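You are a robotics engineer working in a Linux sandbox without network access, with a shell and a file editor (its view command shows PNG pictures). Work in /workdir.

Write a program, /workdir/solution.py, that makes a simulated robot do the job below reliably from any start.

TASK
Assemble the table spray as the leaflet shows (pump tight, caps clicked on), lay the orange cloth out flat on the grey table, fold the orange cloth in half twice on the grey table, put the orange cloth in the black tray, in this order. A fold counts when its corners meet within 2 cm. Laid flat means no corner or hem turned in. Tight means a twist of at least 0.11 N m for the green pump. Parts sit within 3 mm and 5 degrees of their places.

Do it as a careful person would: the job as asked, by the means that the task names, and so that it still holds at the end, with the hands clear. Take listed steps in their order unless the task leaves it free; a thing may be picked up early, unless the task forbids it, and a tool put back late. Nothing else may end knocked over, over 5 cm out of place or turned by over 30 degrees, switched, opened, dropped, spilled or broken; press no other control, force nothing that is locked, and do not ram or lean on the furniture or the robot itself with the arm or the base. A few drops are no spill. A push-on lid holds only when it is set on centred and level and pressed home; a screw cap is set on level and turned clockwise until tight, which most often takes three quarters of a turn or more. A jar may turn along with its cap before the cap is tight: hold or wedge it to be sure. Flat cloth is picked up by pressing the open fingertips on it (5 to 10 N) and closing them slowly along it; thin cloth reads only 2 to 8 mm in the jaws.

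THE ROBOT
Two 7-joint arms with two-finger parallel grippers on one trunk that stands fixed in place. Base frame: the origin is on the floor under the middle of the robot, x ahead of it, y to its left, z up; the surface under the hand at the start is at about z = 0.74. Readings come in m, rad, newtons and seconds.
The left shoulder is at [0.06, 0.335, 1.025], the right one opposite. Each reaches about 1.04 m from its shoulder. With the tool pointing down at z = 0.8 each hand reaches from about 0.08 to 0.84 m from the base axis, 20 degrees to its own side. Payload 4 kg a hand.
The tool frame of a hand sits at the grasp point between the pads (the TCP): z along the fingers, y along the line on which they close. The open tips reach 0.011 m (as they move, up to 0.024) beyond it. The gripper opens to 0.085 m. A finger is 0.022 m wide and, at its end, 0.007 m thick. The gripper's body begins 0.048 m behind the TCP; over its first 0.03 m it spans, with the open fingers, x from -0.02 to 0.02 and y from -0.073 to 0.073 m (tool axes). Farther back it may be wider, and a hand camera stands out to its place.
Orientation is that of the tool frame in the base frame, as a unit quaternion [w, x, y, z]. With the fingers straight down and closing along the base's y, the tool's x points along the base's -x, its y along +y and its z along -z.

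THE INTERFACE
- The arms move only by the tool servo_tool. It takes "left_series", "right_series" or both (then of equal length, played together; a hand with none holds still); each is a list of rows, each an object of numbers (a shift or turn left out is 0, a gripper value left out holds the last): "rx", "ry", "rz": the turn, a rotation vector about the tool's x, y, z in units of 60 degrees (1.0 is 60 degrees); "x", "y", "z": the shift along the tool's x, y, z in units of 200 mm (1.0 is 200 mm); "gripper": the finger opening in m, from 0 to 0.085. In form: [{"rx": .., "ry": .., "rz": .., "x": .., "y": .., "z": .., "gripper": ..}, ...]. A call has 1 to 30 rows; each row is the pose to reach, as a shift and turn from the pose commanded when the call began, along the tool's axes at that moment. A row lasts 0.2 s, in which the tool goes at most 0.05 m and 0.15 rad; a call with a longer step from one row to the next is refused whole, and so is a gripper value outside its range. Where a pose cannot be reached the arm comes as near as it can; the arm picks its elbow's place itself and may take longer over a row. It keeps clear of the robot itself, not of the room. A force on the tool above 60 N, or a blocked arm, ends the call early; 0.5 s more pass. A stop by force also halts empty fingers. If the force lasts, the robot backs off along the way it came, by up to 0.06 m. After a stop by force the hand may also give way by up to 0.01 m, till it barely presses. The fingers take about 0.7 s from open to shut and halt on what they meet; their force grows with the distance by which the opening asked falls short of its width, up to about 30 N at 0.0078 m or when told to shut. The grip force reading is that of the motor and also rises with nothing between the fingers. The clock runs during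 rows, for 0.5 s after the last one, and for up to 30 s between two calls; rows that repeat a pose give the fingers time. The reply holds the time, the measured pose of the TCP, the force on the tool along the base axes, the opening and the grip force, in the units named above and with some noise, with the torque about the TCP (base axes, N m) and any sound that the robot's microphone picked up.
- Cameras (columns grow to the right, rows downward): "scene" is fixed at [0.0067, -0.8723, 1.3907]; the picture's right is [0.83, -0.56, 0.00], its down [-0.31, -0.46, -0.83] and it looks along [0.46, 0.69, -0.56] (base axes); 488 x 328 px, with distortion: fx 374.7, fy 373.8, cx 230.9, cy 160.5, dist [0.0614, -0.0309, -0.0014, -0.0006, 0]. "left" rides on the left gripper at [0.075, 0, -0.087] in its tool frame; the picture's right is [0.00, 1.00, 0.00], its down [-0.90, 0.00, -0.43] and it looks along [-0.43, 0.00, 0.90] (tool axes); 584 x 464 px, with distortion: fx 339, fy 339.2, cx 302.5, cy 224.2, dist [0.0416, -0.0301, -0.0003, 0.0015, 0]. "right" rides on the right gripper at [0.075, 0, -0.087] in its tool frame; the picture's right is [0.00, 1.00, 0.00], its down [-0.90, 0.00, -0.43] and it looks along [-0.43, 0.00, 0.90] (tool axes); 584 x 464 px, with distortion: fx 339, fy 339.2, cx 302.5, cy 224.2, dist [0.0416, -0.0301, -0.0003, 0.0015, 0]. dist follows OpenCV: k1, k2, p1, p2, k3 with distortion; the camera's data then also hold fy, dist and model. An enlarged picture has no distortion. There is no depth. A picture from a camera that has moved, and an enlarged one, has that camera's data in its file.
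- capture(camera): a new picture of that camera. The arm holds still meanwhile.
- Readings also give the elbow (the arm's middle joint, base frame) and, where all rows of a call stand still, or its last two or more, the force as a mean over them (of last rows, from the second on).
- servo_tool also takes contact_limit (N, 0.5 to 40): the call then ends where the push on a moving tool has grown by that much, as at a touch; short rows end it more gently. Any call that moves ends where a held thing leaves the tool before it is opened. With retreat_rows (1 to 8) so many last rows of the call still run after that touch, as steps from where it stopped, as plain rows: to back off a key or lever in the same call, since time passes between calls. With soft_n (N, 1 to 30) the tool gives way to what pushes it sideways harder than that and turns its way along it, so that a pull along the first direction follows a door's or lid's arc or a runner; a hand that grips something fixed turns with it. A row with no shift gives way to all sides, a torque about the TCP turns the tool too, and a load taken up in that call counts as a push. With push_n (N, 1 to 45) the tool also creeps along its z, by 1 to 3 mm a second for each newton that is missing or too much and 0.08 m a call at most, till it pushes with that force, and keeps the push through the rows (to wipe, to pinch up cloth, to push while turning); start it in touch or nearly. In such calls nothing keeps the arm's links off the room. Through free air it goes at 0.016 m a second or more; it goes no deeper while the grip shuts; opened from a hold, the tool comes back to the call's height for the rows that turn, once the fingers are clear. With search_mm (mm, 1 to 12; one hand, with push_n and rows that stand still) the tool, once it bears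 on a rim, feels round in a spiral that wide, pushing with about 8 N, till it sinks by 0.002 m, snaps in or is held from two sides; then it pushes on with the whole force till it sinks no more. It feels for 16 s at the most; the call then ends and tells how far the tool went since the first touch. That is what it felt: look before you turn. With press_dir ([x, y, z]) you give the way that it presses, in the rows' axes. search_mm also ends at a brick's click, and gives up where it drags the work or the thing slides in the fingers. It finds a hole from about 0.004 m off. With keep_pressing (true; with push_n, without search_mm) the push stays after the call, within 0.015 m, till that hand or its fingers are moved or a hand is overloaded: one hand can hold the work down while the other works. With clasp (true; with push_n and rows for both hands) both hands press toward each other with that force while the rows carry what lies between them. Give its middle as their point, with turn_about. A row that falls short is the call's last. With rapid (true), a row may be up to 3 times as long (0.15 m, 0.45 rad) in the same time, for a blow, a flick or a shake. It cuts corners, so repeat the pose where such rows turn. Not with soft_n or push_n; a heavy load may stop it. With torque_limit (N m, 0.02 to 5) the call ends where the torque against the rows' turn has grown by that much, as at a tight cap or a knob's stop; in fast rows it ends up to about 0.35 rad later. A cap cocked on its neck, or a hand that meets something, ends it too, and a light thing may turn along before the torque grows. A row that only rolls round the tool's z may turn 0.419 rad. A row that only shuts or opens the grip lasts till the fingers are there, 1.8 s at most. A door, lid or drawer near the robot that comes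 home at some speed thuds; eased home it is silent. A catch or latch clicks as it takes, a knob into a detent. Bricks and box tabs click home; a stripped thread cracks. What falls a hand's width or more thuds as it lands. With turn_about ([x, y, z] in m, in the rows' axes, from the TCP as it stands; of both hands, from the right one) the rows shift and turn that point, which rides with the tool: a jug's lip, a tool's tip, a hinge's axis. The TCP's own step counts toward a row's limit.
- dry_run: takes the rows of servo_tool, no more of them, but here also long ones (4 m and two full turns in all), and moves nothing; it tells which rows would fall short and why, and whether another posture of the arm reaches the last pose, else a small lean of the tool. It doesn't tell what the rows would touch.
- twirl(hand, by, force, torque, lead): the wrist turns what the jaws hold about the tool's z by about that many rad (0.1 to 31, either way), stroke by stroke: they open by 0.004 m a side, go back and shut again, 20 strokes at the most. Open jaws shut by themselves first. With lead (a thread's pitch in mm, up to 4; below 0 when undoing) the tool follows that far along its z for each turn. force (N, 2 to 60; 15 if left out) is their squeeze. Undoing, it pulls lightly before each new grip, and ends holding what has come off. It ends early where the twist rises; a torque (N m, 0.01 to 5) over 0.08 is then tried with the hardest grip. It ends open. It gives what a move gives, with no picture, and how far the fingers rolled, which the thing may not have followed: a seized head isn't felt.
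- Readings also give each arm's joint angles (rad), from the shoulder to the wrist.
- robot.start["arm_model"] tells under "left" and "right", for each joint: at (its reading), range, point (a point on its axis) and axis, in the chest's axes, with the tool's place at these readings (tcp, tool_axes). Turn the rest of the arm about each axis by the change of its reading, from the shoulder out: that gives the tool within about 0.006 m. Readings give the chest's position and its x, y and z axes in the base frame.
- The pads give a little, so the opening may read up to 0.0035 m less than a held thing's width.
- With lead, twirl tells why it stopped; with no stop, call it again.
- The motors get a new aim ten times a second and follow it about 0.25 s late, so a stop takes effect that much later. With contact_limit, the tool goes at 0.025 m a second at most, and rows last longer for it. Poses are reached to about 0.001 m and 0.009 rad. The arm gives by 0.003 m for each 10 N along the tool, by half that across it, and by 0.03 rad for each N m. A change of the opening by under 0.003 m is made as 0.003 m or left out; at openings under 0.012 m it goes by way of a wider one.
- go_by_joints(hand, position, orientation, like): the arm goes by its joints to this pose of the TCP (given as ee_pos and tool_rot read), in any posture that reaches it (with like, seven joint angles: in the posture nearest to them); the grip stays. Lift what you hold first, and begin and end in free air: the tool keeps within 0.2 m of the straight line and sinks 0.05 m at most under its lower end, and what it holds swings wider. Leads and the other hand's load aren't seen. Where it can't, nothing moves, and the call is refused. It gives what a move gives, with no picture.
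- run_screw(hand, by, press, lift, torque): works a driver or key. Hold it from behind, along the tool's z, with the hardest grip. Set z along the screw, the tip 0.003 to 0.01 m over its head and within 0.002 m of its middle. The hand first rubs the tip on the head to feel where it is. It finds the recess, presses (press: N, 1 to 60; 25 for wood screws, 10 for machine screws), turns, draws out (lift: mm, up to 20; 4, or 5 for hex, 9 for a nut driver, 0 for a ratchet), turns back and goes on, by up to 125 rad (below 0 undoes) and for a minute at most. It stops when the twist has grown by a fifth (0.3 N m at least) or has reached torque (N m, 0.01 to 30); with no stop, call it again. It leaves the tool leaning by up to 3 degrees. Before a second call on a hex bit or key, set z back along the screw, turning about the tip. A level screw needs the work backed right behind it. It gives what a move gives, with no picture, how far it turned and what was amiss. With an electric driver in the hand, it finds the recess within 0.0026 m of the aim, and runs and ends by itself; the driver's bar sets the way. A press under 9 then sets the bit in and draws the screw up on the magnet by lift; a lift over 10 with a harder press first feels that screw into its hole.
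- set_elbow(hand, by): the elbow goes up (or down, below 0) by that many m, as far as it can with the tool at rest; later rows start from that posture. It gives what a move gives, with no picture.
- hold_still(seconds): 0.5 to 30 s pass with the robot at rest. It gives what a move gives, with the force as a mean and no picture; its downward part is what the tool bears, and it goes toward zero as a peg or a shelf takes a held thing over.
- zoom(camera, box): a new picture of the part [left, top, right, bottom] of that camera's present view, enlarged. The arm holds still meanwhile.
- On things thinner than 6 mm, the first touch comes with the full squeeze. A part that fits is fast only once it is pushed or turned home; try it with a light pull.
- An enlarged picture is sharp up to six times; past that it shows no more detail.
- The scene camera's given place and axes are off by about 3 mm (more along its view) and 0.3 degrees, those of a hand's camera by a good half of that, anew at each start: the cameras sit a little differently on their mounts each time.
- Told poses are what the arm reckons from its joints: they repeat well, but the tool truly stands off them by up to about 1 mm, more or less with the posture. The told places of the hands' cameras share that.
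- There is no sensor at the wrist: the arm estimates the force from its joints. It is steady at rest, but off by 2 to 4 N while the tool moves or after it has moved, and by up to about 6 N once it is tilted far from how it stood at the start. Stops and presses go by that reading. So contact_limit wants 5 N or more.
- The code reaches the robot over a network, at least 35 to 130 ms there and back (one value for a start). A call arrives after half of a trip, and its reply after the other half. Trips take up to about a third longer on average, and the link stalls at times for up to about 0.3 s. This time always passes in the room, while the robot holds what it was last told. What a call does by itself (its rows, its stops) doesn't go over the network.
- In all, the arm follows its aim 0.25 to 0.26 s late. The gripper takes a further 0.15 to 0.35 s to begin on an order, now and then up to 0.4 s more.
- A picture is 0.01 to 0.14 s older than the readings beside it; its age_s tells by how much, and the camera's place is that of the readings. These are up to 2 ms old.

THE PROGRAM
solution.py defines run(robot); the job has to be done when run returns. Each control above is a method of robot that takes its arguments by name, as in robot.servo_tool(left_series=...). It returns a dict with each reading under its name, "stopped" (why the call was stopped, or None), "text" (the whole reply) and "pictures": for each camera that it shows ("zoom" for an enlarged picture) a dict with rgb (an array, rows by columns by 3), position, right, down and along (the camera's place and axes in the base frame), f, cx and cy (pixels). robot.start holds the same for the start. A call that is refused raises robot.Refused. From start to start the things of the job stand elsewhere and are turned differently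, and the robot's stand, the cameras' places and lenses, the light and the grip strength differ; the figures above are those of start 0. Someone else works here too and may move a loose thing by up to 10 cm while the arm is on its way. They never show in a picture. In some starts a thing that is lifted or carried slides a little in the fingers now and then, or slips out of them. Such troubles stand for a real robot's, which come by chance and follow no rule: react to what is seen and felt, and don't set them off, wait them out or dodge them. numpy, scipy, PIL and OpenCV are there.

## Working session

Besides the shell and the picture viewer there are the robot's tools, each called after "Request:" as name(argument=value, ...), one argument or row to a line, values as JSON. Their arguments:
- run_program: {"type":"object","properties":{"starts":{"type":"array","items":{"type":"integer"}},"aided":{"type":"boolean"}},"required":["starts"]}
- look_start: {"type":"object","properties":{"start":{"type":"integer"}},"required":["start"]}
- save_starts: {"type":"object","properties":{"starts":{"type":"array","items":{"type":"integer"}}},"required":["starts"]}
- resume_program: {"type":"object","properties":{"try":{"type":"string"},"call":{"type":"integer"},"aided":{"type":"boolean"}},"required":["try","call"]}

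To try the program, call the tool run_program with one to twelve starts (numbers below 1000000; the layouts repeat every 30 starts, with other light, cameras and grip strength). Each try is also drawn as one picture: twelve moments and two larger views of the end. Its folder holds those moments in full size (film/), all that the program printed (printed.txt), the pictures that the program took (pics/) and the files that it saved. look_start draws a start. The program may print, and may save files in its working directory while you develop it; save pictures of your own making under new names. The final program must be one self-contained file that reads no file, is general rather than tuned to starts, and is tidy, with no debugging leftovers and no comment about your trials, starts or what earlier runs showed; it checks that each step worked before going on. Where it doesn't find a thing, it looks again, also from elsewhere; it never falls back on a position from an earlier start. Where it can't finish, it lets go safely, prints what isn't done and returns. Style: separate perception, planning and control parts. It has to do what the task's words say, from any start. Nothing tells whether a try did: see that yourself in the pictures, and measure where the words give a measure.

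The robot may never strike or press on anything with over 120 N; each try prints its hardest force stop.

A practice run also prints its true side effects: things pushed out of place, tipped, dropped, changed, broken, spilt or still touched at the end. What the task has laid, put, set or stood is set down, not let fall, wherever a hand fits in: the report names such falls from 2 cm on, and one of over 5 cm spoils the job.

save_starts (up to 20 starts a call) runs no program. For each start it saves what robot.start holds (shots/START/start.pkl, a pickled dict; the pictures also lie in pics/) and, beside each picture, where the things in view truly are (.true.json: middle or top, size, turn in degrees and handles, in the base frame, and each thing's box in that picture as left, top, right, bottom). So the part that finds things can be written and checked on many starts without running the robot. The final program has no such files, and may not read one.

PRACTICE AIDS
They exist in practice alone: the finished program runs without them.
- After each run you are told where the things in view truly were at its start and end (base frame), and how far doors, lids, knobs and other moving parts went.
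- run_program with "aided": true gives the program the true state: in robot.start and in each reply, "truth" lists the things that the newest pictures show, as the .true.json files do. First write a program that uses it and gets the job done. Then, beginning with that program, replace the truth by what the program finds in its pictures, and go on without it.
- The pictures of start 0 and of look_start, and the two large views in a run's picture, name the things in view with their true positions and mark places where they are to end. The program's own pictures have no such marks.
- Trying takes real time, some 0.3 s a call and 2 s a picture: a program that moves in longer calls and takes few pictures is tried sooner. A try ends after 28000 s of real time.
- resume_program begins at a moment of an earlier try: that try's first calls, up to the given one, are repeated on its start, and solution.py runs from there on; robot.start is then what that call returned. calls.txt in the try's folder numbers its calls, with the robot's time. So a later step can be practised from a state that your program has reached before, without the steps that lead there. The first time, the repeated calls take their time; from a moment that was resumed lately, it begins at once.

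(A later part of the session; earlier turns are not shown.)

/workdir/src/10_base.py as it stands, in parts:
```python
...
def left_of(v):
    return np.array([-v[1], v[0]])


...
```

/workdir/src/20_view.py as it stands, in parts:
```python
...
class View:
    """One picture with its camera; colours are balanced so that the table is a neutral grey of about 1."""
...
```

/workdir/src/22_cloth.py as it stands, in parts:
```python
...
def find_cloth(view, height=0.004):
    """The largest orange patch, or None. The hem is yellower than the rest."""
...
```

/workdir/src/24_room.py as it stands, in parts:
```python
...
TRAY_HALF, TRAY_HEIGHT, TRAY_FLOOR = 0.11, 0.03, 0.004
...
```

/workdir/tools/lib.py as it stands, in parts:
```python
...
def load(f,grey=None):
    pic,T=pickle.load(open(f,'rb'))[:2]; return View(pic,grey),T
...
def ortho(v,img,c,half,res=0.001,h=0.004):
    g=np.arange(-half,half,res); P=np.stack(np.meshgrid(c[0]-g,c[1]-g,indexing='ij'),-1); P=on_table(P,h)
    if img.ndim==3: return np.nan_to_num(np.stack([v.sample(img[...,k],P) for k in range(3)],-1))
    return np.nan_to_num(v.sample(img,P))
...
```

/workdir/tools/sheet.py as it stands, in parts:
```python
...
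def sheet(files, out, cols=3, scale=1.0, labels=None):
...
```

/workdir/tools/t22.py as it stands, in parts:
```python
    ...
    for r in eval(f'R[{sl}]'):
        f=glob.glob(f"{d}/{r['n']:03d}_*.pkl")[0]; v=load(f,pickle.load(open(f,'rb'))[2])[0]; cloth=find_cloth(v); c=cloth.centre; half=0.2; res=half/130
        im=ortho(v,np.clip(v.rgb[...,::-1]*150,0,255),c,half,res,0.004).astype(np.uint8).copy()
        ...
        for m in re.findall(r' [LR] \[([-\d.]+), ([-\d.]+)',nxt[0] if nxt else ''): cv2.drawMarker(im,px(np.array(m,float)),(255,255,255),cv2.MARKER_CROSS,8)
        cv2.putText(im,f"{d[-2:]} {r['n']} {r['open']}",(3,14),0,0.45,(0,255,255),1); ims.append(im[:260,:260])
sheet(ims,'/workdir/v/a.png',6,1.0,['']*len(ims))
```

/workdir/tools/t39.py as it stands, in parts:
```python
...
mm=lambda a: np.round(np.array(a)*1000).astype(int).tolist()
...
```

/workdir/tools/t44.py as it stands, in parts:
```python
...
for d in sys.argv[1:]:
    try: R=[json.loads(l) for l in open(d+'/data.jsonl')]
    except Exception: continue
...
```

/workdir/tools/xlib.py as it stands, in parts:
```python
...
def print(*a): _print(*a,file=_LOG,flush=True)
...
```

```bash
cd /workdir; grep -E "^(SEEN|STAGE|PINCH|MAT|ROOM)" runs/063_start163/log.txt | cut -c1-170 | tail -n 85; grep -E "^(MAT|ROOM)" runs/063_start163/log.txt | cut -c1-400
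```

```text
SEEN undo t 922.5 sides [149, 151, 156, 149] gaps [0, 2, 3, 3] area 0.0229 hem 0.42 142 True | true 0.26 err1 9 err2 15 tray [10, 18]
PINCH True [4]
STAGE lay 955.7
SEEN lay t 963.7 sides [233, 61, 166, 125] gaps [26, 0, 0, 0] area 0.0205 hem 0.26 42 True | true 0.24 err1 42 err2 105 tray [88, 332]
PINCH True [6, 6]
SEEN lay t 1015.5 sides [22, 234, 93, 278] gaps [15, 1, 4, 1] area 0.0238 hem 0.34 345 True | true 0.28 err1 23 err2 188 tray [135, 370]
PINCH True [5, 7]
SEEN lay t 1063.0 sides [128, 192, 121, 226] gaps [4, 0, 3, 4] area 0.0337 hem 0.56 366 True | true 0.38 err1 136 err2 277 tray [128, 412]
PINCH True [2, 3]
SEEN lay t 1110.1 sides [32, 353, 115, 366] gaps [12, 26, 3, 15] area 0.0278 hem 0.42 5 True | true 0.33 err1 198 err2 348 tray [137, 330]
PINCH True [2, 6]
SEEN lay t 1160.8 sides [348, 56, 323, 115] gaps [11, 1, 6, 9] area 0.0392 hem 0.57 103 True | true 0.45 err1 236 err2 343 tray [83, 277]
PINCH True [9, 6]
SEEN lay t 1210.3 sides [293, 295, 292, 284] gaps [3, 1, 1, 1] area 0.0855 hem 0.98 0 True | true 1.0 err1 296 err2 418 tray [61, 320]
PINCH True [9, 4]
SEEN lay t 1252.8 sides [289, 296, 287, 294] gaps [3, 1, 1, 2] area 0.0858 hem 0.94 0 True | true 1.0 err1 294 err2 415 tray [59, 342]
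STAGE f1 1252.8
PINCH True [8, 9]
SEEN f1 t 1290.6 sides [147, 299, 147, 295] gaps [1, 1, 5, 1] area 0.0436 hem 0.67 241 True | true 0.51 err1 10 err2 296 tray [60, 339]
STAGE undo 1290.6
PINCH True [2]
STAGE lay 1321.6
SEEN lay t 1326.9 sides [226, 174, 305, 125] gaps [0, 1, 0, 37] area 0.0329 hem 0.59 33 True | true 0.39 err1 243 err2 321 tray [32, 340]
PINCH True [3, 7]
SEEN lay t 1382.8 sides [163, 444, 150, 214] gaps [0, 51, 56, 0] area 0.0368 hem 0.48 41 True | true 0.44 err1 222 err2 360 tray [78, 328]
PINCH True [6, 7]
SEEN lay t 1431.4 sides [251, 281, 277, 283] gaps [24, 14, 2, 3] area 0.0704 hem 0.56 0 True | true 0.8 err1 266 err2 382 tray [48, 312]
PINCH True [3, 5]
SEEN lay t 1479.1 sides [292, 279, 282, 276] gaps [3, 1, 12, 0] area 0.0829 hem 0.88 0 True | true 0.96 err1 287 err2 409 tray [59, 324]
PINCH True [4, 8]
SEEN lay t 1530.0 sides [288, 276, 280, 295] gaps [6, 1, 7, 2] area 0.0836 hem 0.91 0 True | true 0.96 err1 287 err2 416 tray [60, 347]
PINCH True [3, 4]
SEEN lay t 1575.3 sides [248, 280, 296, 301] gaps [0, 5, 1, 11] area 0.0786 hem 0.69 0 True | true 0.9 err1 281 err2 397 tray [60, 334]
PINCH True [4, 7]
SEEN lay t 1632.1 sides [294, 275, 278, 294] gaps [3, 1, 7, 2] area 0.0842 hem 0.91 0 True | true 0.98 err1 293 err2 414 tray [60, 337]
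STAGE undo 1632.1
PINCH True [3]
SEEN lay t 1678.6 sides [364, 27, 394, 37] gaps [13, 5, 4, 45] area 0.0267 hem 0.34 120 True | true 0.31 err1 185 err2 331 tray [58, 316]
PINCH True [3, 8]
SEEN lay t 1729.2 sides [297, 159, 250, 228] gaps [0, 7, 9, 0] area 0.0563 hem 0.48 6 True | true 0.65 err1 228 err2 287 tray [47, 296]
PINCH True [5, 4]
SEEN lay t 1779.8 sides [310, 259, 188, 201] gaps [20, 1, 2, 0] area 0.0558 hem 0.49 0 True | true 0.64 err1 252 err2 354 tray [102, 304]
PINCH True [7, 2]
SEEN lay t 1824.3 sides [221, 185, 198, 274] gaps [0, 0, 0, 1] area 0.0563 hem 0.52 212 True | true 0.64 err1 255 err2 336 tray [51, 324]
PINCH True [6, 3]
SEEN lay t 1871.9 sides [218, 268, 291, 252] gaps [0, 0, 1, 0] area 0.0766 hem 0.81 63 True | true 0.88 err1 269 err2 382 tray [66, 334]
PINCH True [6, 8]
SEEN lay t 1919.1 sides [294, 271, 281, 291] gaps [2, 3, 8, 1] area 0.0846 hem 0.88 0 True | true 0.98 err1 293 err2 417 tray [65, 335]
PINCH True [3, 8]
SEEN lay t 1969.0 sides [293, 280, 272, 294] gaps [0, 1, 4, 2] area 0.0843 hem 0.86 0 True | true 0.98 err1 292 err2 416 tray [69, 345]
PINCH True [3, 3]
SEEN lay t 2017.3 sides [279, 278, 294, 296] gaps [3, 11, 2, 2] area 0.0844 hem 0.91 0 True | true 0.98 err1 293 err2 414 tray [61, 333]
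PINCH True [8, 3]
SEEN lay t 2063.6 sides [291, 281, 278, 294] gaps [0, 1, 12, 2] area 0.0840 hem 0.90 0 True | true 0.97 err1 291 err2 412 tray [60, 337]
STAGE undo 2063.6
PINCH True [4]
SEEN lay t 2113.0 sides [242, 222, 242, 117] gaps [12, 9, 24, 2] area 0.0322 hem 0.64 220 True | true 0.37 err1 162 err2 230 tray [58, 353]
PINCH True [3, 7]
SEEN lay t 2163.1 sides [251, 277, 194, 274] gaps [3, 1, 3, 21] area 0.0619 hem 0.63 460 True | true 0.71 err1 215 err2 314 tray [67, 353]
PINCH True [2, 3]
SEEN lay t 2212.9 sides [265, 295, 168, 289] gaps [5, 1, 0, 0] area 0.0684 hem 0.73 248 True | true 0.79 err1 244 err2 376 tray [77, 346]
PINCH True [3, 7]
SEEN lay t 2262.1 sides [289, 279, 274, 291] gaps [1, 2, 4, 1] area 0.0834 hem 0.83 0 True | true 0.97 err1 287 err2 416 tray [61, 342]
PINCH True [3, 2]
SEEN lay t 2311.1 sides [296, 275, 272, 288] gaps [0, 1, 5, 1] area 0.0837 hem 0.88 0 True | true 0.97 err1 295 err2 419 tray [73, 347]
PINCH True [6, 6]
SEEN lay t 2360.2 sides [273, 282, 274, 297] gaps [3, 7, 0, 1] area 0.0838 hem 0.87 0 True | true 0.96 err1 282 err2 416 tray [65, 330]
PINCH True [3, 8]
SEEN lay t 2404.3 sides [273, 293, 294, 279] gaps [5, 0, 1, 2] area 0.0847 hem 0.90 0 True | true 0.98 err1 296 err2 421 tray [64, 343]
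STAGE undo 2404.3
PINCH True [1]
SEEN lay t 2454.3 sides [324, 95, 297, 19] gaps [1, 3, 1, 0] area 0.0243 hem 0.45 185 True | true 0.29 err1 266 err2 285 tray [37, 350]
PINCH True [6, 5]
SEEN lay t 2521.1 sides [78, 290, 133, 313] gaps [8, 0, 27, 0] area 0.0269 hem 0.35 244 True | true 0.31 err1 272 err2 289 tray [128, 278]
PINCH False [40, 41]
SEEN lay t 2555.8 sides [93, 291, 121, 321] gaps [17, 2, 16, 0] area 0.0282 hem 0.40 331 True | true 0.33 err1 262 err2 288 tray [127, 272]
PINCH True [8, 3]
SEEN lay t 2611.1 sides [116, 316, 96, 403] gaps [38, 0, 3, 8] area 0.0474 hem 0.58 8 True | true 0.56 err1 223 err2 415 tray [142, 362]
PINCH True [6, 7]
SEEN lay t 2663.7 sides [146, 395, 89, 280] gaps [0, 23, 5, 0] area 0.0481 hem 0.51 707 True | true 0.56 err1 219 err2 412 tray [79, 348]
PINCH True [4, 6]
SEEN lay t 2707.5 sides [214, 127, 289, 164] gaps [0, 0, 3, 27] area 0.0411 hem 0.48 114 True | true 0.48 err1 247 err2 314 tray [125, 383]
PINCH True [6, 3]
SEEN lay t 2758.6 sides [239, 290, 298, 279] gaps [10, 0, 8, 1] area 0.0762 hem 0.89 0 True | true 0.88 err1 288 err2 413 tray [90, 309]
PINCH True [3, 3]
ROOM 0.18000000000000008 Block(xy=array([0.7015, 0.1222]), angle=4.202257434726504, half=(0.0965, np.float64(0.21785193640131736)), height=0.265, slope=np.float64(0.5821457687981487), hollow=False) Block(xy=array([ 0.3301, -0.2786]), angle=81.0, half=(0.11, 0.11), height=0.03, slope=0.0, hollow=False) {'bottle': array([0.423 , 0.2565]), 'yellow ring': array([0.471 , 0.3315]), 'green pump': array([
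MAT Mat(end=np.float64(0.505), y=np.float64(0.06000000000000033))
MAT Mat(end=np.float64(0.505), y=np.float64(0.06000000000000033))
```

View /workdir/runs/063_start163/film.png

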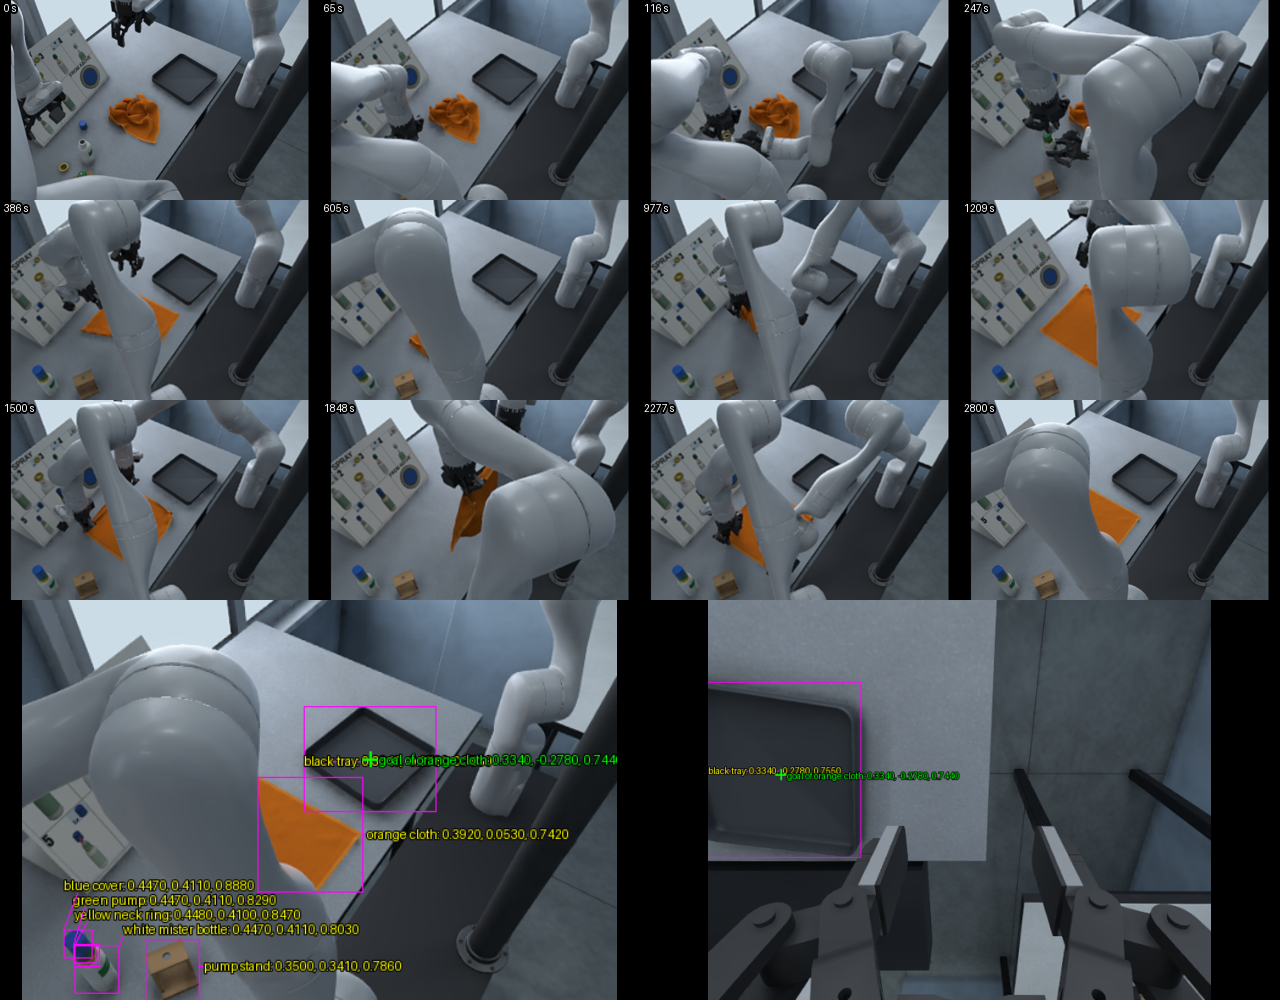

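```bash
cd /workdir; cat tools/lib.py | head -50; cat tools/t47.py; cat tools/sheet.py
```

```text
import glob,pickle,sys,os
for _f in sorted(glob.glob('/workdir/src/*.py')):
    exec(compile(open(_f).read(),_f,'exec'))
sys.path.insert(0,'/workdir/tools')
from sheet import sheet
np.set_printoptions(precision=4,suppress=True,linewidth=200)
def load(f,grey=None):
    pic,T=pickle.load(open(f,'rb'))[:2]; return View(pic,grey),T
def show(v): return np.clip(v.rgb[...,::-1]*150,0,255).astype(np.uint8).copy()
def ortho(v,img,c,half,res=0.001,h=0.004):
    g=np.arange(-half,half,res); P=np.stack(np.meshgrid(c[0]-g,c[1]-g,indexing='ij'),-1); P=on_table(P,h)
    if img.ndim==3: return np.nan_to_num(np.stack([v.sample(img[...,k],P) for k in range(3)],-1))
    return np.nan_to_num(v.sample(img,P))
def tag(f): return f.split('runs/')[-1].replace('_start','s')[:-4]
if os.path.exists('/workdir/v/a.png'): os.remove('/workdir/v/a.png')
exec(open('/workdir/tools/lib.py').read())
ims=[];labs=[]
for f in sys.argv[1:]:
    pic,T,grey=pickle.load(open(f,'rb')); v=View(pic,grey); cl=find_cloth(v,0.01); c=cl.centre
    o=ortho(v,v.rgb,c,0.1,0.00067,0.01); im=np.clip(o[...,::-1]*150,0,255).astype(np.uint8).copy()
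    t=cv2.GaussianBlur(o,(0,0),1.2); t=t[...,1]/np.maximum(t[...,0],0.02); t/=np.median(t[100:200,100:200])
    ims+= [im,cv2.cvtColor(np.clip((t-0.9)*600,0,255).astype(np.uint8),cv2.COLOR_GRAY2BGR)]; labs+=[tag(f),'']
sheet(ims,'/workdir/v/a.png',4,1.0,labs)
import sys, numpy as np, cv2
def sheet(files, out, cols=3, scale=1.0, labels=None):
    ims=[cv2.imread(f) if isinstance(f,str) else f for f in files]
    ims=[cv2.resize(i,None,fx=scale,fy=scale,interpolation=cv2.INTER_AREA if scale<1 else cv2.INTER_CUBIC) for i in ims]
    h=max(i.shape[0] for i in ims); w=max(i.shape[1] for i in ims)
    rows=(len(ims)+cols-1)//cols
    S=np.zeros((rows*h,cols*w,3),np.uint8)
    for k,i in enumerate(ims):
        r,c=divmod(k,cols); S[r*h:r*h+i.shape[0],c*w:c*w+i.shape[1]]=i
        lab=labels[k] if labels else (files[k].replace('/pics','')[-28:] if isinstance(files[k],str) else str(k))
        cv2.putText(S,lab,(c*w+3,r*h+14),0,0.45,(0,255,255),1)
    cv2.imwrite(out,S)
if __name__=='__main__':
    sheet(sys.argv[4:],sys.argv[1],int(sys.argv[2]),float(sys.argv[3]))
```

```bash
cd /workdir; cat > tools/t50.py <<'E'
# sheet of the looks in one run: t50.py run first last [cols]
exec(open('/workdir/tools/lib.py').read())
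import json
d=sys.argv[1]; a,b=int(sys.argv[2]),int(sys.argv[3]); ims=[];labs=[]
for l in open(d+'/data.jsonl'):
    r=json.loads(l)
    if r['tag'].startswith('seen') and a<=r['n']<=b:
        f=glob.glob(f"{d}/{r['n']:03d}_*.pkl")[0]; pic,T,grey=pickle.load(open(f,'rb')); v=View(pic,grey); c=np.mean(r['quad'],0)
        cl=find_cloth(v); c=cl.centre
        o=ortho(v,v.rgb,c,0.19,0.0015); im=np.clip(o[...,::-1]*150,0,255).astype(np.uint8).copy()
        for k,p in enumerate(r['C']):
            u=((c[1]-p[1]+0.19)/0.0015,(c[0]-p[0]+0.19)/0.0015); cv2.circle(im,(int(u[0]),int(u[1])),3,(255,0,0),-1); cv2.putText(im,f"{k}:{(p[2]-0.74)*1000:.0f}",(int(u[0])-12,int(u[1])+14),0,0.35,(255,255,255),1)
        ims.append(im); labs.append(f"{r['n']} {r['open']}")
sheet(ims,'/workdir/v/a.png',int(sys.argv[4]) if len(sys.argv)>4 else 5,1.0,labs)
E
python tools/t50.py runs/063_start163 540 850 5
```

```text
(no output)
```

View /workdir/v/a.png

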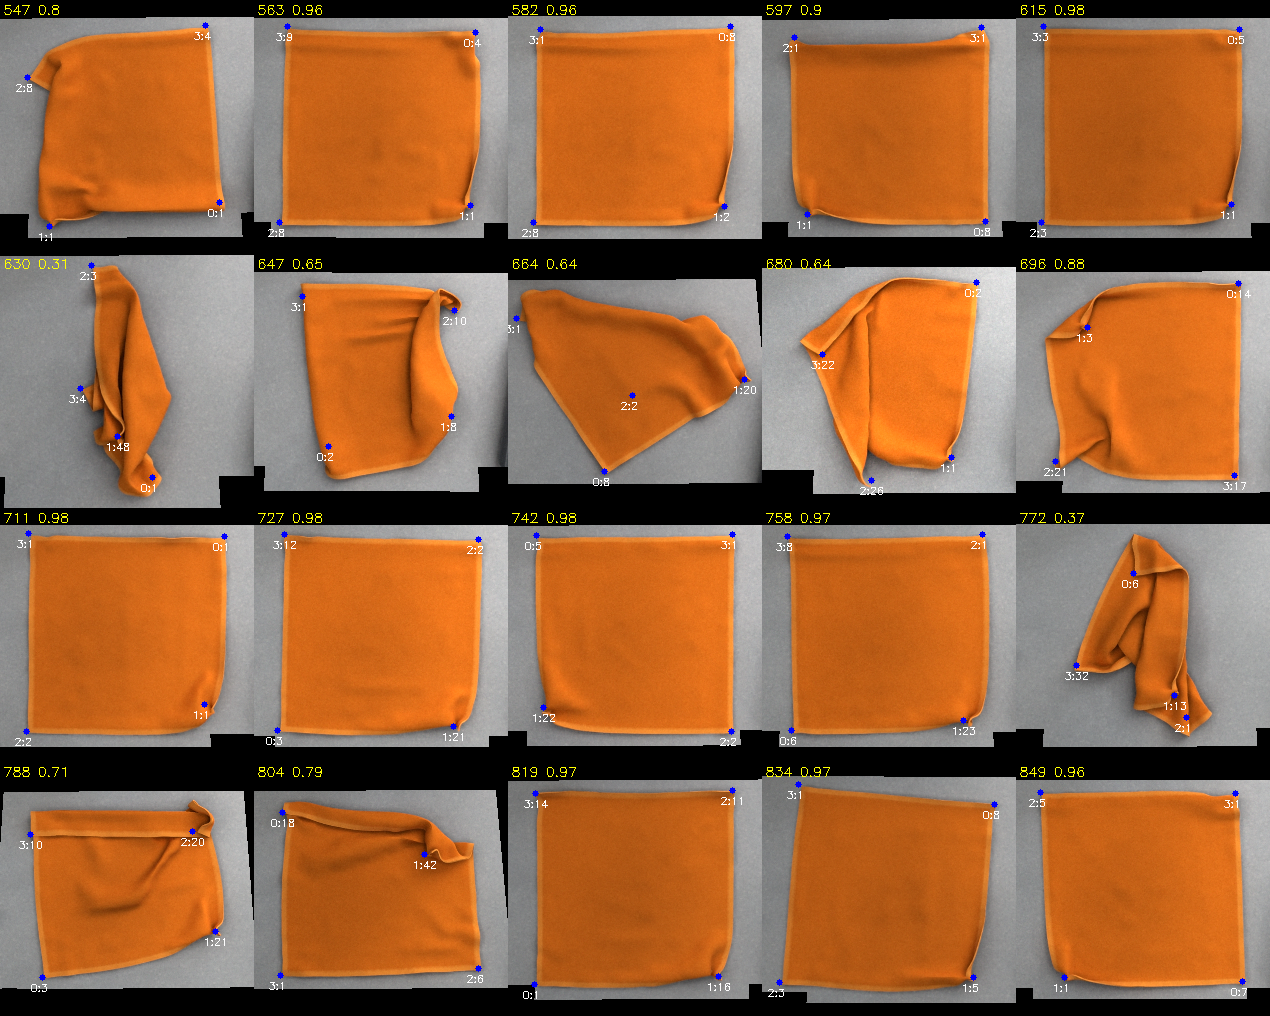

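```bash
cd /workdir; cat > tools/t51.py <<'E'
import glob,json,sys,numpy as np
tot=[]
for d in sorted(glob.glob('runs/0[3-9]*')):
    try: R=[json.loads(l) for l in open(d+'/data.jsonl')]
    except Exception: continue
    seq=[]
    for r in R+[dict(tag='seenend')]:
        if r.get('tag')=='seenlay': seq.append(r)
        elif r.get('tag','').startswith('seen') and r['tag']!='seenundo' and seq:
            if len(sys.argv)<2 or d>=sys.argv[1]:
                tot.append(len(seq))
                if len(seq)>=8: print(d[5:],seq[0]['n'],' '.join(str(int(100*(s['open'] or 0))) for s in seq))
            seq=[]
print(len(tot),np.mean(tot),np.bincount(tot))
E
python tools/t51.py; python tools/t51.py runs/063 | tail -1
```

```text
034_start107 293 25 33 51 50 44 51 32 94 99
034_start118 144 36 78 78 78 78 30 70 99
034_start93 230 32 31 31 28 21 30 97 100
034_start94 171 34 39 52 55 77 94 95 100
034_start99 400 44 48 48 50 21 23 40 43 42 44 42 72 100
054_start120 321 35 28 32 32 23 81 91 97 98 100
054_start127 228 27 32 35 33 73 61 79 100
054_start127 377 33 41 45 34 35 34 34 50 99 99
054_start128 161 37 83 36 41 41 42 57 64 99
054_start130 397 15 25 25 31 37 64 81 92 100
054_start134 252 20 28 33 39 69 76 91 98 100
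054_start135 418 27 44 53 56 45 42 38 34 76 100
054_start136 406 27 38 38 37 33 45 76 77 99
063_start154 165 34 37 39 82 93 91 51 55 28 25 49 86 95 100
063_start157 212 45 41 47 71 43 91 100 100
063_start163 514 39 44 80 96 96 90 98 31 65 64 64 88 98 98 98 97 37 71 79 97 97 96 98 28 31 33 56 56 48 88
063_start166 168 36 64 70 66 65 71 36 78 76 92 100
063_start171 366 39 31 28 28 33 45 59 94 100
90 5.911111111111111 [ 0  0  1 15 15 22 10  9  5  6  3  1  0  1  1  0  0  0  0  0  0  0  0  0
  0  0  0  0  0  0  1]
  0  0  0  0  0  0  1]
```

```bash
cd /workdir; cat tools/t39.py | head -40; cat > tools/t52.py <<'E'
import glob,json,sys,numpy as np
n=np.linalg.norm; mm=lambda a:np.round(np.array(a)*1000).astype(int).tolist()
rows=[]
for d in sorted(glob.glob(sys.argv[1])):
    R=[json.loads(l) for l in open(d+'/data.jsonl')]
    for i,r in enumerate(R):
        if r['tag']=='seenf1':
            C=np.array(r['C']); q=np.array(r['quad']); c=q.mean(0)
            flat=[x for x in R[:i] if x['tag']=='seenlay'][-1]; pin=[x for x in R[:i] if x['tag']=='pinched'][-1]
            w=np.sign(c[0]-C[:,0].mean())   # towards the crease
            out=[]
            for sgn in (1,-1):
                E=C[np.sign(C[:,1]-c[1])==sgn]
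                if len(E)!=2: out=None; break
                E=E[np.argsort(E[:,2])]; out+=[(E[1,0]-E[0,0])*w,-(E[1,1]-E[0,1])*sgn,E[1,2]-E[0,2]]
            s=n(q-np.roll(q,-1,0),axis=1); fs=n(np.array(flat['quad'])-np.roll(flat['quad'],-1,0),axis=1)
            if out: print(d[-3:],int(w),'L short,inw,dz',mm(out[:3]),'R',mm(out[3:]),'sides',mm(np.sort(s)),'seams',r['seams'],'jaws',mm(pin['jaws']),'flat',mm(fs),mm(np.array(flat['C'])[:,2]-0.74)); rows.append(out)
print(np.mean(rows,0).round(4),np.std(rows,0).round(4))
E
python tools/t52.py 'runs/063*'
```

```text
exec(open('/workdir/tools/lib.py').read())
import json
mm=lambda a: np.round(np.array(a)*1000).astype(int).tolist()
rows=[]
for d in sys.argv[1:]:
    R=[json.loads(l) for l in open(d+'/data.jsonl')]
    for i,r in enumerate(R):
        if r['tag']!='seenf2': continue
        j=i-1
        while not R[j]['tag'].startswith('seen'): j-=1
        b=R[j]; jaws=[x for x in R[j:i] if x['tag']=='pinched']
        if not jaws or not jaws[-1]['ok']: print('nopinch',d); continue
        C0=np.array(b['C']); C=np.array(r['C']); out=np.array(r['spine']); Q=np.array(b['quad'])
        op=left_of(out)*np.sign(left_of(out)@(C0[:,:2].mean(0)-Q.mean(0)))
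        e=np.argsort(C0[:,:2]@out)
        # strip: which corners are of the upper layer
        k=j-1
        while not R[k]['tag'].startswith('seen'): k-=1
        F=np.array(R[k]['C']); calls=[x for x in R[k:j] if x['tag']=='call']
        fo=F[:,:2]@op; low=set(np.argsort(fo)[2:].tolist())   # tentative
        z=C0[:,2]; A=[a for a in e[:2] if a in low]+[a for a in e[:2] if a not in low]; B=[a for a in e[2:] if a in low]+[a for a in e[2:] if a not in low]
        if z[A[0]]+z[B[0]]>z[A[1]]+z[B[1]]: A=A[::-1]; B=B[::-1]
        o=[A[0],A[1],B[1],B[0]]
        dd=C[o,:2]-C[o[:2],:2].mean(0)
        st=[x for x in R[i+1:i+60] if x['tag'].startswith('seen')][:1]
        s=''
        if st and st[0]['tag']=='seenst':
            S=np.array(st[0]['C']); w=np.array(st[0]['spine']); op2=left_of(w)*np.sign(left_of(out)@op); d2=S[o,:2]-S[o[:2],:2].mean(0)
            s=f"| st jaws {mm([x for x in R[i:i+60] if x['tag']=='pinched'][0]['jaws'])} lag {mm(d2@w)} side {mm(d2@op2)} max {mm(max(norm(a-b) for a in S[:,:2] for b in S[:,:2]))}"
        v=r.get('variant',{}); hand=list([x for x in R[j:i] if x['tag']=='call'][-1]['hands'])
        rows.append((v.get('opening',0),f"{d[-3:]}/{r['n']} w{v.get('opening')} op{op[0]:+.0f} j{mm(jaws[-1]['jaws'])} pre lag {mm((C0[A[1],:2]-C0[A[0],:2])@out)},{mm((C0[B[1],:2]-C0[B[0],:2])@out)} side {mm((C0[A[1],:2]-C0[A[0],:2])@op)},{mm((C0[B[1],:2]-C0[B[0],:2])@op)} > lag {mm(dd@out)} side {mm(dd@op)} z {mm(C[o,2]-TABLE_Z)} max {mm(max(norm(a-b) for a in C[:,:2] for b in C[:,:2]))} {s}".replace(', ',',')))
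for _,s in sorted(rows): print(s)
152 1 L short,inw,dz [-5, 2, 9] R [-3, -2, 6] sides [149, 151, 300, 302] seams 0 jaws [6, 6] flat [294, 298, 300, 292] [10, 7, 8, 7]
152 1 L short,inw,dz [1, 4, 5] R [16, -1, 11] sides [148, 149, 299, 302] seams 133 jaws [8, 9] flat [300, 297, 296, 295] [2, 6, 12, 9]
152 1 L short,inw,dz [0, 3, 9] R [-5, -2, 1] sides [146, 150, 300, 302] seams 0 jaws [4, 3] flat [296, 297, 297, 299] [12, 7, 1, 6]
154 1 L short,inw,dz [-5, 4, 6] R [7, -6, 7] sides [146, 147, 291, 300] seams 0 jaws [4, 7] flat [294, 294, 293, 294] [6, 8, 1, 6]
157 1 L short,inw,dz [20, -1, 8] R [8, 4, 3] sides [147, 152, 297, 299] seams 441 jaws [6, 8] flat [290, 296, 295, 292] [6, 9, 1, 1]
157 1 L short,inw,dz [21, -10, 1] R [10, -11, 2] sides [142, 153, 296, 304] seams 196 jaws [6, 6] flat [291, 297, 295, 293] [1, 16, 1, 1]
157 1 L short,inw,dz [4, 2, 3] R [8, 2, 10] sides [146, 147, 295, 297] seams 33 jaws [3, 8] flat [292, 296, 296, 295] [8, 1, 10, 12]
158 1 L short,inw,dz [-1, 5, 3] R [2, -5, 4] sides [145, 146, 293, 299] seams 0 jaws [6, 3] flat [291, 290, 291, 294] [9, 4, 3, 1]
158 1 L short,inw,dz [-1, 0, 3] R [-3, -1, 3] sides [138, 138, 295, 295] seams 0 jaws [4, 6] flat [292, 293, 294, 291] [1, 2, 1, 7]
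158 1 L short,inw,dz [-11, -11, 13] R [-2, 2, 2] sides [145, 146, 295, 296] seams 0 jaws [6, 8] flat [292, 292, 293, 291] [11, 1, 9, 6]
159 1 L short,inw,dz [-2, -2, 7] R [-4, 2, 8] sides [149, 149, 300, 300] seams 0 jaws [6, 6] flat [298, 297, 298, 290] [8, 11, 5, 9]
159 1 L short,inw,dz [-2, 0, 5] R [-2, 0, 2] sides [139, 148, 298, 299] seams 0 jaws [5, 8] flat [296, 296, 294, 293] [1, 10, 2, 5]
159 1 L short,inw,dz [-7, 7, 8] R [0, -6, 2] sides [147, 149, 297, 302] seams 0 jaws [6, 8] flat [292, 297, 292, 294] [2, 1, 1, 5]
161 1 L short,inw,dz [-36, 37, 1] R [263, 41, 8] sides [138, 139, 265, 285] seams 0 jaws [6, 7] flat [298, 298, 295, 296] [1, 1, 10, 2]
161 1 L short,inw,dz [15, -6, 0] R [-3, 4, 10] sides [147, 149, 296, 307] seams 144 jaws [4, 3] flat [293, 299, 295, 296] [14, 9, 1, 1]
161 1 L short,inw,dz [-3, 6, 10] R [-6, 7, 2] sides [146, 149, 297, 306] seams 0 jaws [6, 9] flat [297, 297, 298, 293] [10, 6, 1, 8]
163 1 L short,inw,dz [13, 1, 5] R [6, 0, 1] sides [146, 146, 293, 300] seams 114 jaws [3, 9] flat [291, 297, 294, 294] [3, 5, 1, 1]
163 1 L short,inw,dz [-9, 0, 1] R [10, 0, 7] sides [147, 147, 295, 299] seams 241 jaws [8, 9] flat [289, 296, 287, 294] [11, 3, 3, 2]
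166 1 L short,inw,dz [18, -3, 1] R [3, 0, 2] sides [146, 147, 297, 297] seams 208 jaws [6, 3] flat [290, 295, 288, 296] [4, 2, 1, 1]
166 1 L short,inw,dz [-6, 8, 2] R [7, -10, 3] sides [143, 146, 292, 303] seams 26 jaws [7, 8] flat [295, 294, 288, 295] [5, 1, 5, 1]
168 1 L short,inw,dz [-3, 0, 1] R [-4, 2, 0] sides [147, 147, 297, 299] seams 0 jaws [3, 3] flat [293, 296, 294, 292] [1, 9, 8, 1]
168 1 L short,inw,dz [-12, 2, 0] R [-1, -4, 4] sides [146, 148, 299, 301] seams 0 jaws [3, 3] flat [294, 299, 287, 294] [10, 1, 4, 1]
171 1 L short,inw,dz [-5, 3, 0] R [3, -4, 1] sides [142, 146, 296, 296] seams 0 jaws [3, 3] flat [291, 293, 293, 292] [1, 13, 1, 1]
171 1 L short,inw,dz [6, 7, 10] R [22, -8, 1] sides [144, 145, 289, 301] seams 364 jaws [9, 4] flat [289, 295, 286, 289] [9, 9, 2, 1]
171 1 L short,inw,dz [6, 3, 7] R [10, -7, 6] sides [143, 145, 294, 299] seams 0 jaws [10, 3] flat [291, 292, 289, 296] [2, 3, 7, 4]
173 1 L short,inw,dz [-3, -1, 4] R [-3, 1, 2] sides [136, 147, 296, 298] seams 0 jaws [3, 4] flat [293, 294, 290, 288] [1, 4, 1, 4]
173 1 L short,inw,dz [-3, -2, 4] R [-7, 3, 0] sides [147, 148, 296, 298] seams 0 jaws [7, 3] flat [290, 295, 293, 294] [6, 1, 3, 5]
179 1 L short,inw,dz [5, 3, 6] R [-7, 3, 0] sides [143, 145, 293, 298] seams 77 jaws [7, 3] flat [291, 296, 292, 293] [3, 2, 6, 1]
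179 -1 L short,inw,dz [-5, -1, 1] R [-5, 2, 1] sides [140, 146, 296, 297] seams 0 jaws [5, 3] flat [293, 297, 293, 293] [1, 1, 1, 1]
179 1 L short,inw,dz [-21, 2, 6] R [19, 4, 11] sides [153, 153, 295, 297] seams 475 jaws [7, 4] flat [287, 295, 289, 291] [1, 1, 1, 13]
179 1 L short,inw,dz [7, 0, 10] R [9, 0, 10] sides [145, 146, 294, 294] seams 8 jaws [8, 7] flat [295, 294, 293, 295] [14, 8, 8, 11]
[-0.0008  0.002   0.0048  0.0112  0.0003  0.0042] [0.0114 0.0077 0.0036 0.0466 0.0086 0.0035]
```

```bash
cd /workdir; cat > tools/t53.py <<'E'
exec(open('/workdir/tools/lib.py').read())
import json
mm=lambda a:str(np.round(np.array(a)*1000).astype(int).tolist()).replace(' ','')
D=[]
for d in sorted(glob.glob(sys.argv[1])):
    R=[json.loads(l) for l in open(d+'/data.jsonl')]; S=[r for r in R if r['tag'].startswith('seen')]
    for i,r in enumerate(S):
        if r['tag']=='seenf1' and i+1<len(S) and S[i+1]['tag']=='seenf2':
            seq=[r]
            for x in S[i+1:]:
                if x['tag'] in('seenf2','seenst'): seq.append(x)
                else: break
            C0=np.array(r['C']); q=np.array(r['quad']); a=np.array(seq[1]['spine']); hand=np.sign(left_of(a)@(q.mean(0)-C0[:,:2].mean(0)))
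            e=np.argsort(C0[:,:2]@a); A=e[:2][np.argsort(C0[e[:2],2])]; B=e[2:][np.argsort(-C0[e[2:],2])]; o=[*A,*B]
            for x in seq:
                f=glob.glob(f"{d}/{x['n']:03d}_*.pkl")[0]; pic,T,grey=pickle.load(open(f,'rb'))
                x['cloth']=find_cloth(View(pic,grey),dict(seenf1=0.005,seenf2=0.01,seenst=0.01+TRAY_FLOOR)[x['tag']]).__dict__
                x['L']=np.array(x['C'])[o]; x['file']=f
            D.append((d,hand,seq))
            def rel(x):
                a=np.array(x['spine']); M=np.array([a,left_of(a)*hand]); return (x['L'][1:,:2]-x['L'][0,:2])@M.T
            M=np.array([a,left_of(a)*hand]); f2=[x for x in seq if x['tag']=='seenf2']; st=[x for x in seq if x['tag']=='seenst']
            print(d[-3:],'moved',mm((seq[1]['L'][:2,:2]-r['L'][:2,:2])@M.T),'f1',mm((r['L'][[1,2],:2]-r['L'][[0,3],:2])@M.T),'f2',mm(rel(f2[0])),'>',mm(rel(f2[-1])) if len(f2)>1 else '','st',*( [mm(rel(st[0])),'>',mm(rel(st[-1])) if len(st)>1 else ''] if st else []))
pickle.dump(D,open(sys.argv[2],'wb'))
E
python tools/t53.py 'runs/063*' v/d63.pkl
```

```text
152 moved [[-1,-1],[-2,0]] f1 [[2,-5],[2,-3]] f2 [[1,-4],[-4,-3],[28,-6]] > [[0,-5],[-5,-4],[2,-1]] st [[5,-3],[0,-2],[10,-1]] > [[5,-3],[0,-2],[7,-2]]
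152 moved [[-2,0],[-2,0]] f1 [[4,1],[1,16]] f2 [[4,1],[-5,15],[8,0]] > [[4,1],[1,19],[13,-13]] st
152 moved [[0,-1],[0,-1]] f1 [[3,0],[2,-5]] f2 [[3,0],[-5,1],[8,5]] >  st [[2,1],[-1,3],[12,5]] > [[3,0],[0,2],[7,1]]
154 moved [[2,1],[1,0]] f1 [[4,-5],[6,7]] f2 [[3,-6],[-16,5],[3,0]] > [[3,-5],[-12,6],[2,-3]] st [[11,-4],[-6,3],[9,-4]] > [[11,-4],[-5,4],[8,-2]]
157 moved [[-2,0],[-2,0]] f1 [[2,4],[-2,8]] f2 [[2,4],[-14,11],[-9,2]] >  st [[1,3],[-13,8],[-7,0]] > 
158 moved [[1,-1],[1,-1]] f1 [[5,-1],[5,2]] f2 [[5,-1],[-5,4],[10,-2]] > [[5,-1],[-3,5],[4,0]] st [[3,-1],[1,2],[10,0]] > [[3,-1],[1,2],[11,2]]
158 moved [[-1,1],[-1,0]] f1 [[0,-1],[1,-3]] f2 [[0,-2],[-8,4],[7,6]] > [[0,-1],[-8,2],[4,-4]] st [[4,-2],[0,-1],[13,-8]] > [[5,-2],[12,-6],[18,-12]]
158 moved [[-1,1],[-1,-1]] f1 [[-11,-11],[-2,-2]] f2 [[-11,-13],[-7,-11],[1,-10]] > [[-12,-13],[-7,-11],[5,-15]] st [[0,-2],[15,-5],[30,-12]] > [[0,-2],[10,-5],[16,-13]]
159 moved [[-6,2],[-6,1]] f1 [[-2,-2],[-2,-4]] f2 [[-2,-3],[-3,-3],[6,1]] >  st [[-1,0],[1,-1],[11,-1]] > 
159 moved [[1,0],[1,-1]] f1 [[0,-2],[0,-2]] f2 [[0,-3],[-9,5],[4,6]] > [[0,-2],[-6,3],[0,2]] st [[20,-5],[10,-5],[18,-5]] > [[5,-7],[0,-6],[1,-5]]
159 moved [[1,-1],[2,-1]] f1 [[7,-7],[6,0]] f2 [[8,-7],[-7,0],[12,-5]] > [[6,-7],[-7,0],[-1,-6]] st [[13,-4],[-1,0],[9,-4]] > 
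161 moved [[-2,0],[-1,0]] f1 [[5,-15],[-4,-3]] f2 [[6,-15],[17,-21],[22,-16]] > [[4,-17],[18,-25],[19,-20]] st [[5,-14],[23,-21],[26,-17]] > [[4,-14],[21,-22],[25,-20]]
161 moved [[-3,2],[-4,2]] f1 [[6,-3],[-7,-6]] f2 [[5,-3],[16,-7],[0,5]] > [[4,-3],[11,-6],[5,-2]] st [[7,-2],[14,-4],[2,2]] > [[8,-2],[18,-6],[9,1]]
163 moved [[0,-1],[-2,-1]] f1 [[1,13],[0,6]] f2 [[-1,13],[3,11],[11,2]] > [[1,13],[2,8],[13,-4]] st [[2,12],[7,4],[19,-6]] > [[3,12],[8,3],[9,-3]]
166 moved [[-2,1],[-2,0]] f1 [[8,-6],[10,7]] f2 [[8,-7],[-1,-2],[17,-10]] > [[8,-7],[0,-3],[9,-9]] st [[8,-5],[4,0],[18,-5]] > [[7,-6],[3,-1],[10,-5]]
168 moved [[0,1],[-1,1]] f1 [[0,-3],[-2,-4]] f2 [[-1,-3],[-10,-3],[-4,4]] > [[0,-3],[-11,-4],[-6,-3]] st [[4,-3],[-5,-4],[9,-9]] > [[4,-3],[-8,-3],[6,-10]]
168 moved [[-1,1],[-1,1]] f1 [[2,-12],[4,-1]] f2 [[2,-12],[-8,-13],[8,3]] > [[2,-12],[-8,-14],[-3,-11]] st [[8,-12],[-2,-13],[11,-16]] > [[8,-13],[-2,-13],[3,-13]]
171 moved [[4,-1],[4,0]] f1 [[3,-5],[4,3]] f2 [[3,-4],[-16,10],[5,2]] > [[2,-5],[-15,9],[-3,3]] st [[2,-4],[-17,9],[-3,3]] > [[2,-4],[-17,11],[-3,3]]
171 moved [[-3,1],[-3,1]] f1 [[3,6],[8,9]] f2 [[3,6],[-6,8],[14,-2]] > [[3,6],[-6,7],[3,1]] st [[8,7],[-1,9],[12,3]] > [[8,6],[2,8],[10,1]]
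173 moved [[-2,-1],[-2,-2]] f1 [[-1,-3],[-1,-3]] f2 [[-1,-4],[0,1],[10,5]] >  st [[-1,-2],[0,3],[15,1]] > [[-1,-2],[1,3],[16,2]]
173 moved [[-2,1],[-2,1]] f1 [[-2,-3],[-3,-7]] f2 [[-2,-3],[-9,0],[-4,5]] >  st [[-1,-1],[0,1],[8,4]] > [[-1,-1],[0,1],[9,2]]
179 moved [[3,-1],[3,-2]] f1 [[3,5],[-3,-7]] f2 [[3,4],[2,-1],[-15,8]] > [[3,5],[-4,1],[-16,10]] st [[7,6],[4,1],[-9,9]] > [[7,6],[0,1],[-7,9]]
179 moved [[-2,-2],[-2,-3]] f1 [[-1,-5],[-2,-5]] f2 [[-1,-6],[-11,-5],[3,3]] > [[-1,-6],[-12,-4],[11,-15]] st
179 moved [[0,0],[1,-1]] f1 [[0,7],[0,9]] f2 [[1,6],[-13,11],[5,4]] > [[0,3],[-5,7],[1,-3]] st [[17,1],[5,2],[18,-8]] > [[15,-2],[14,-3],[24,-14]]
```

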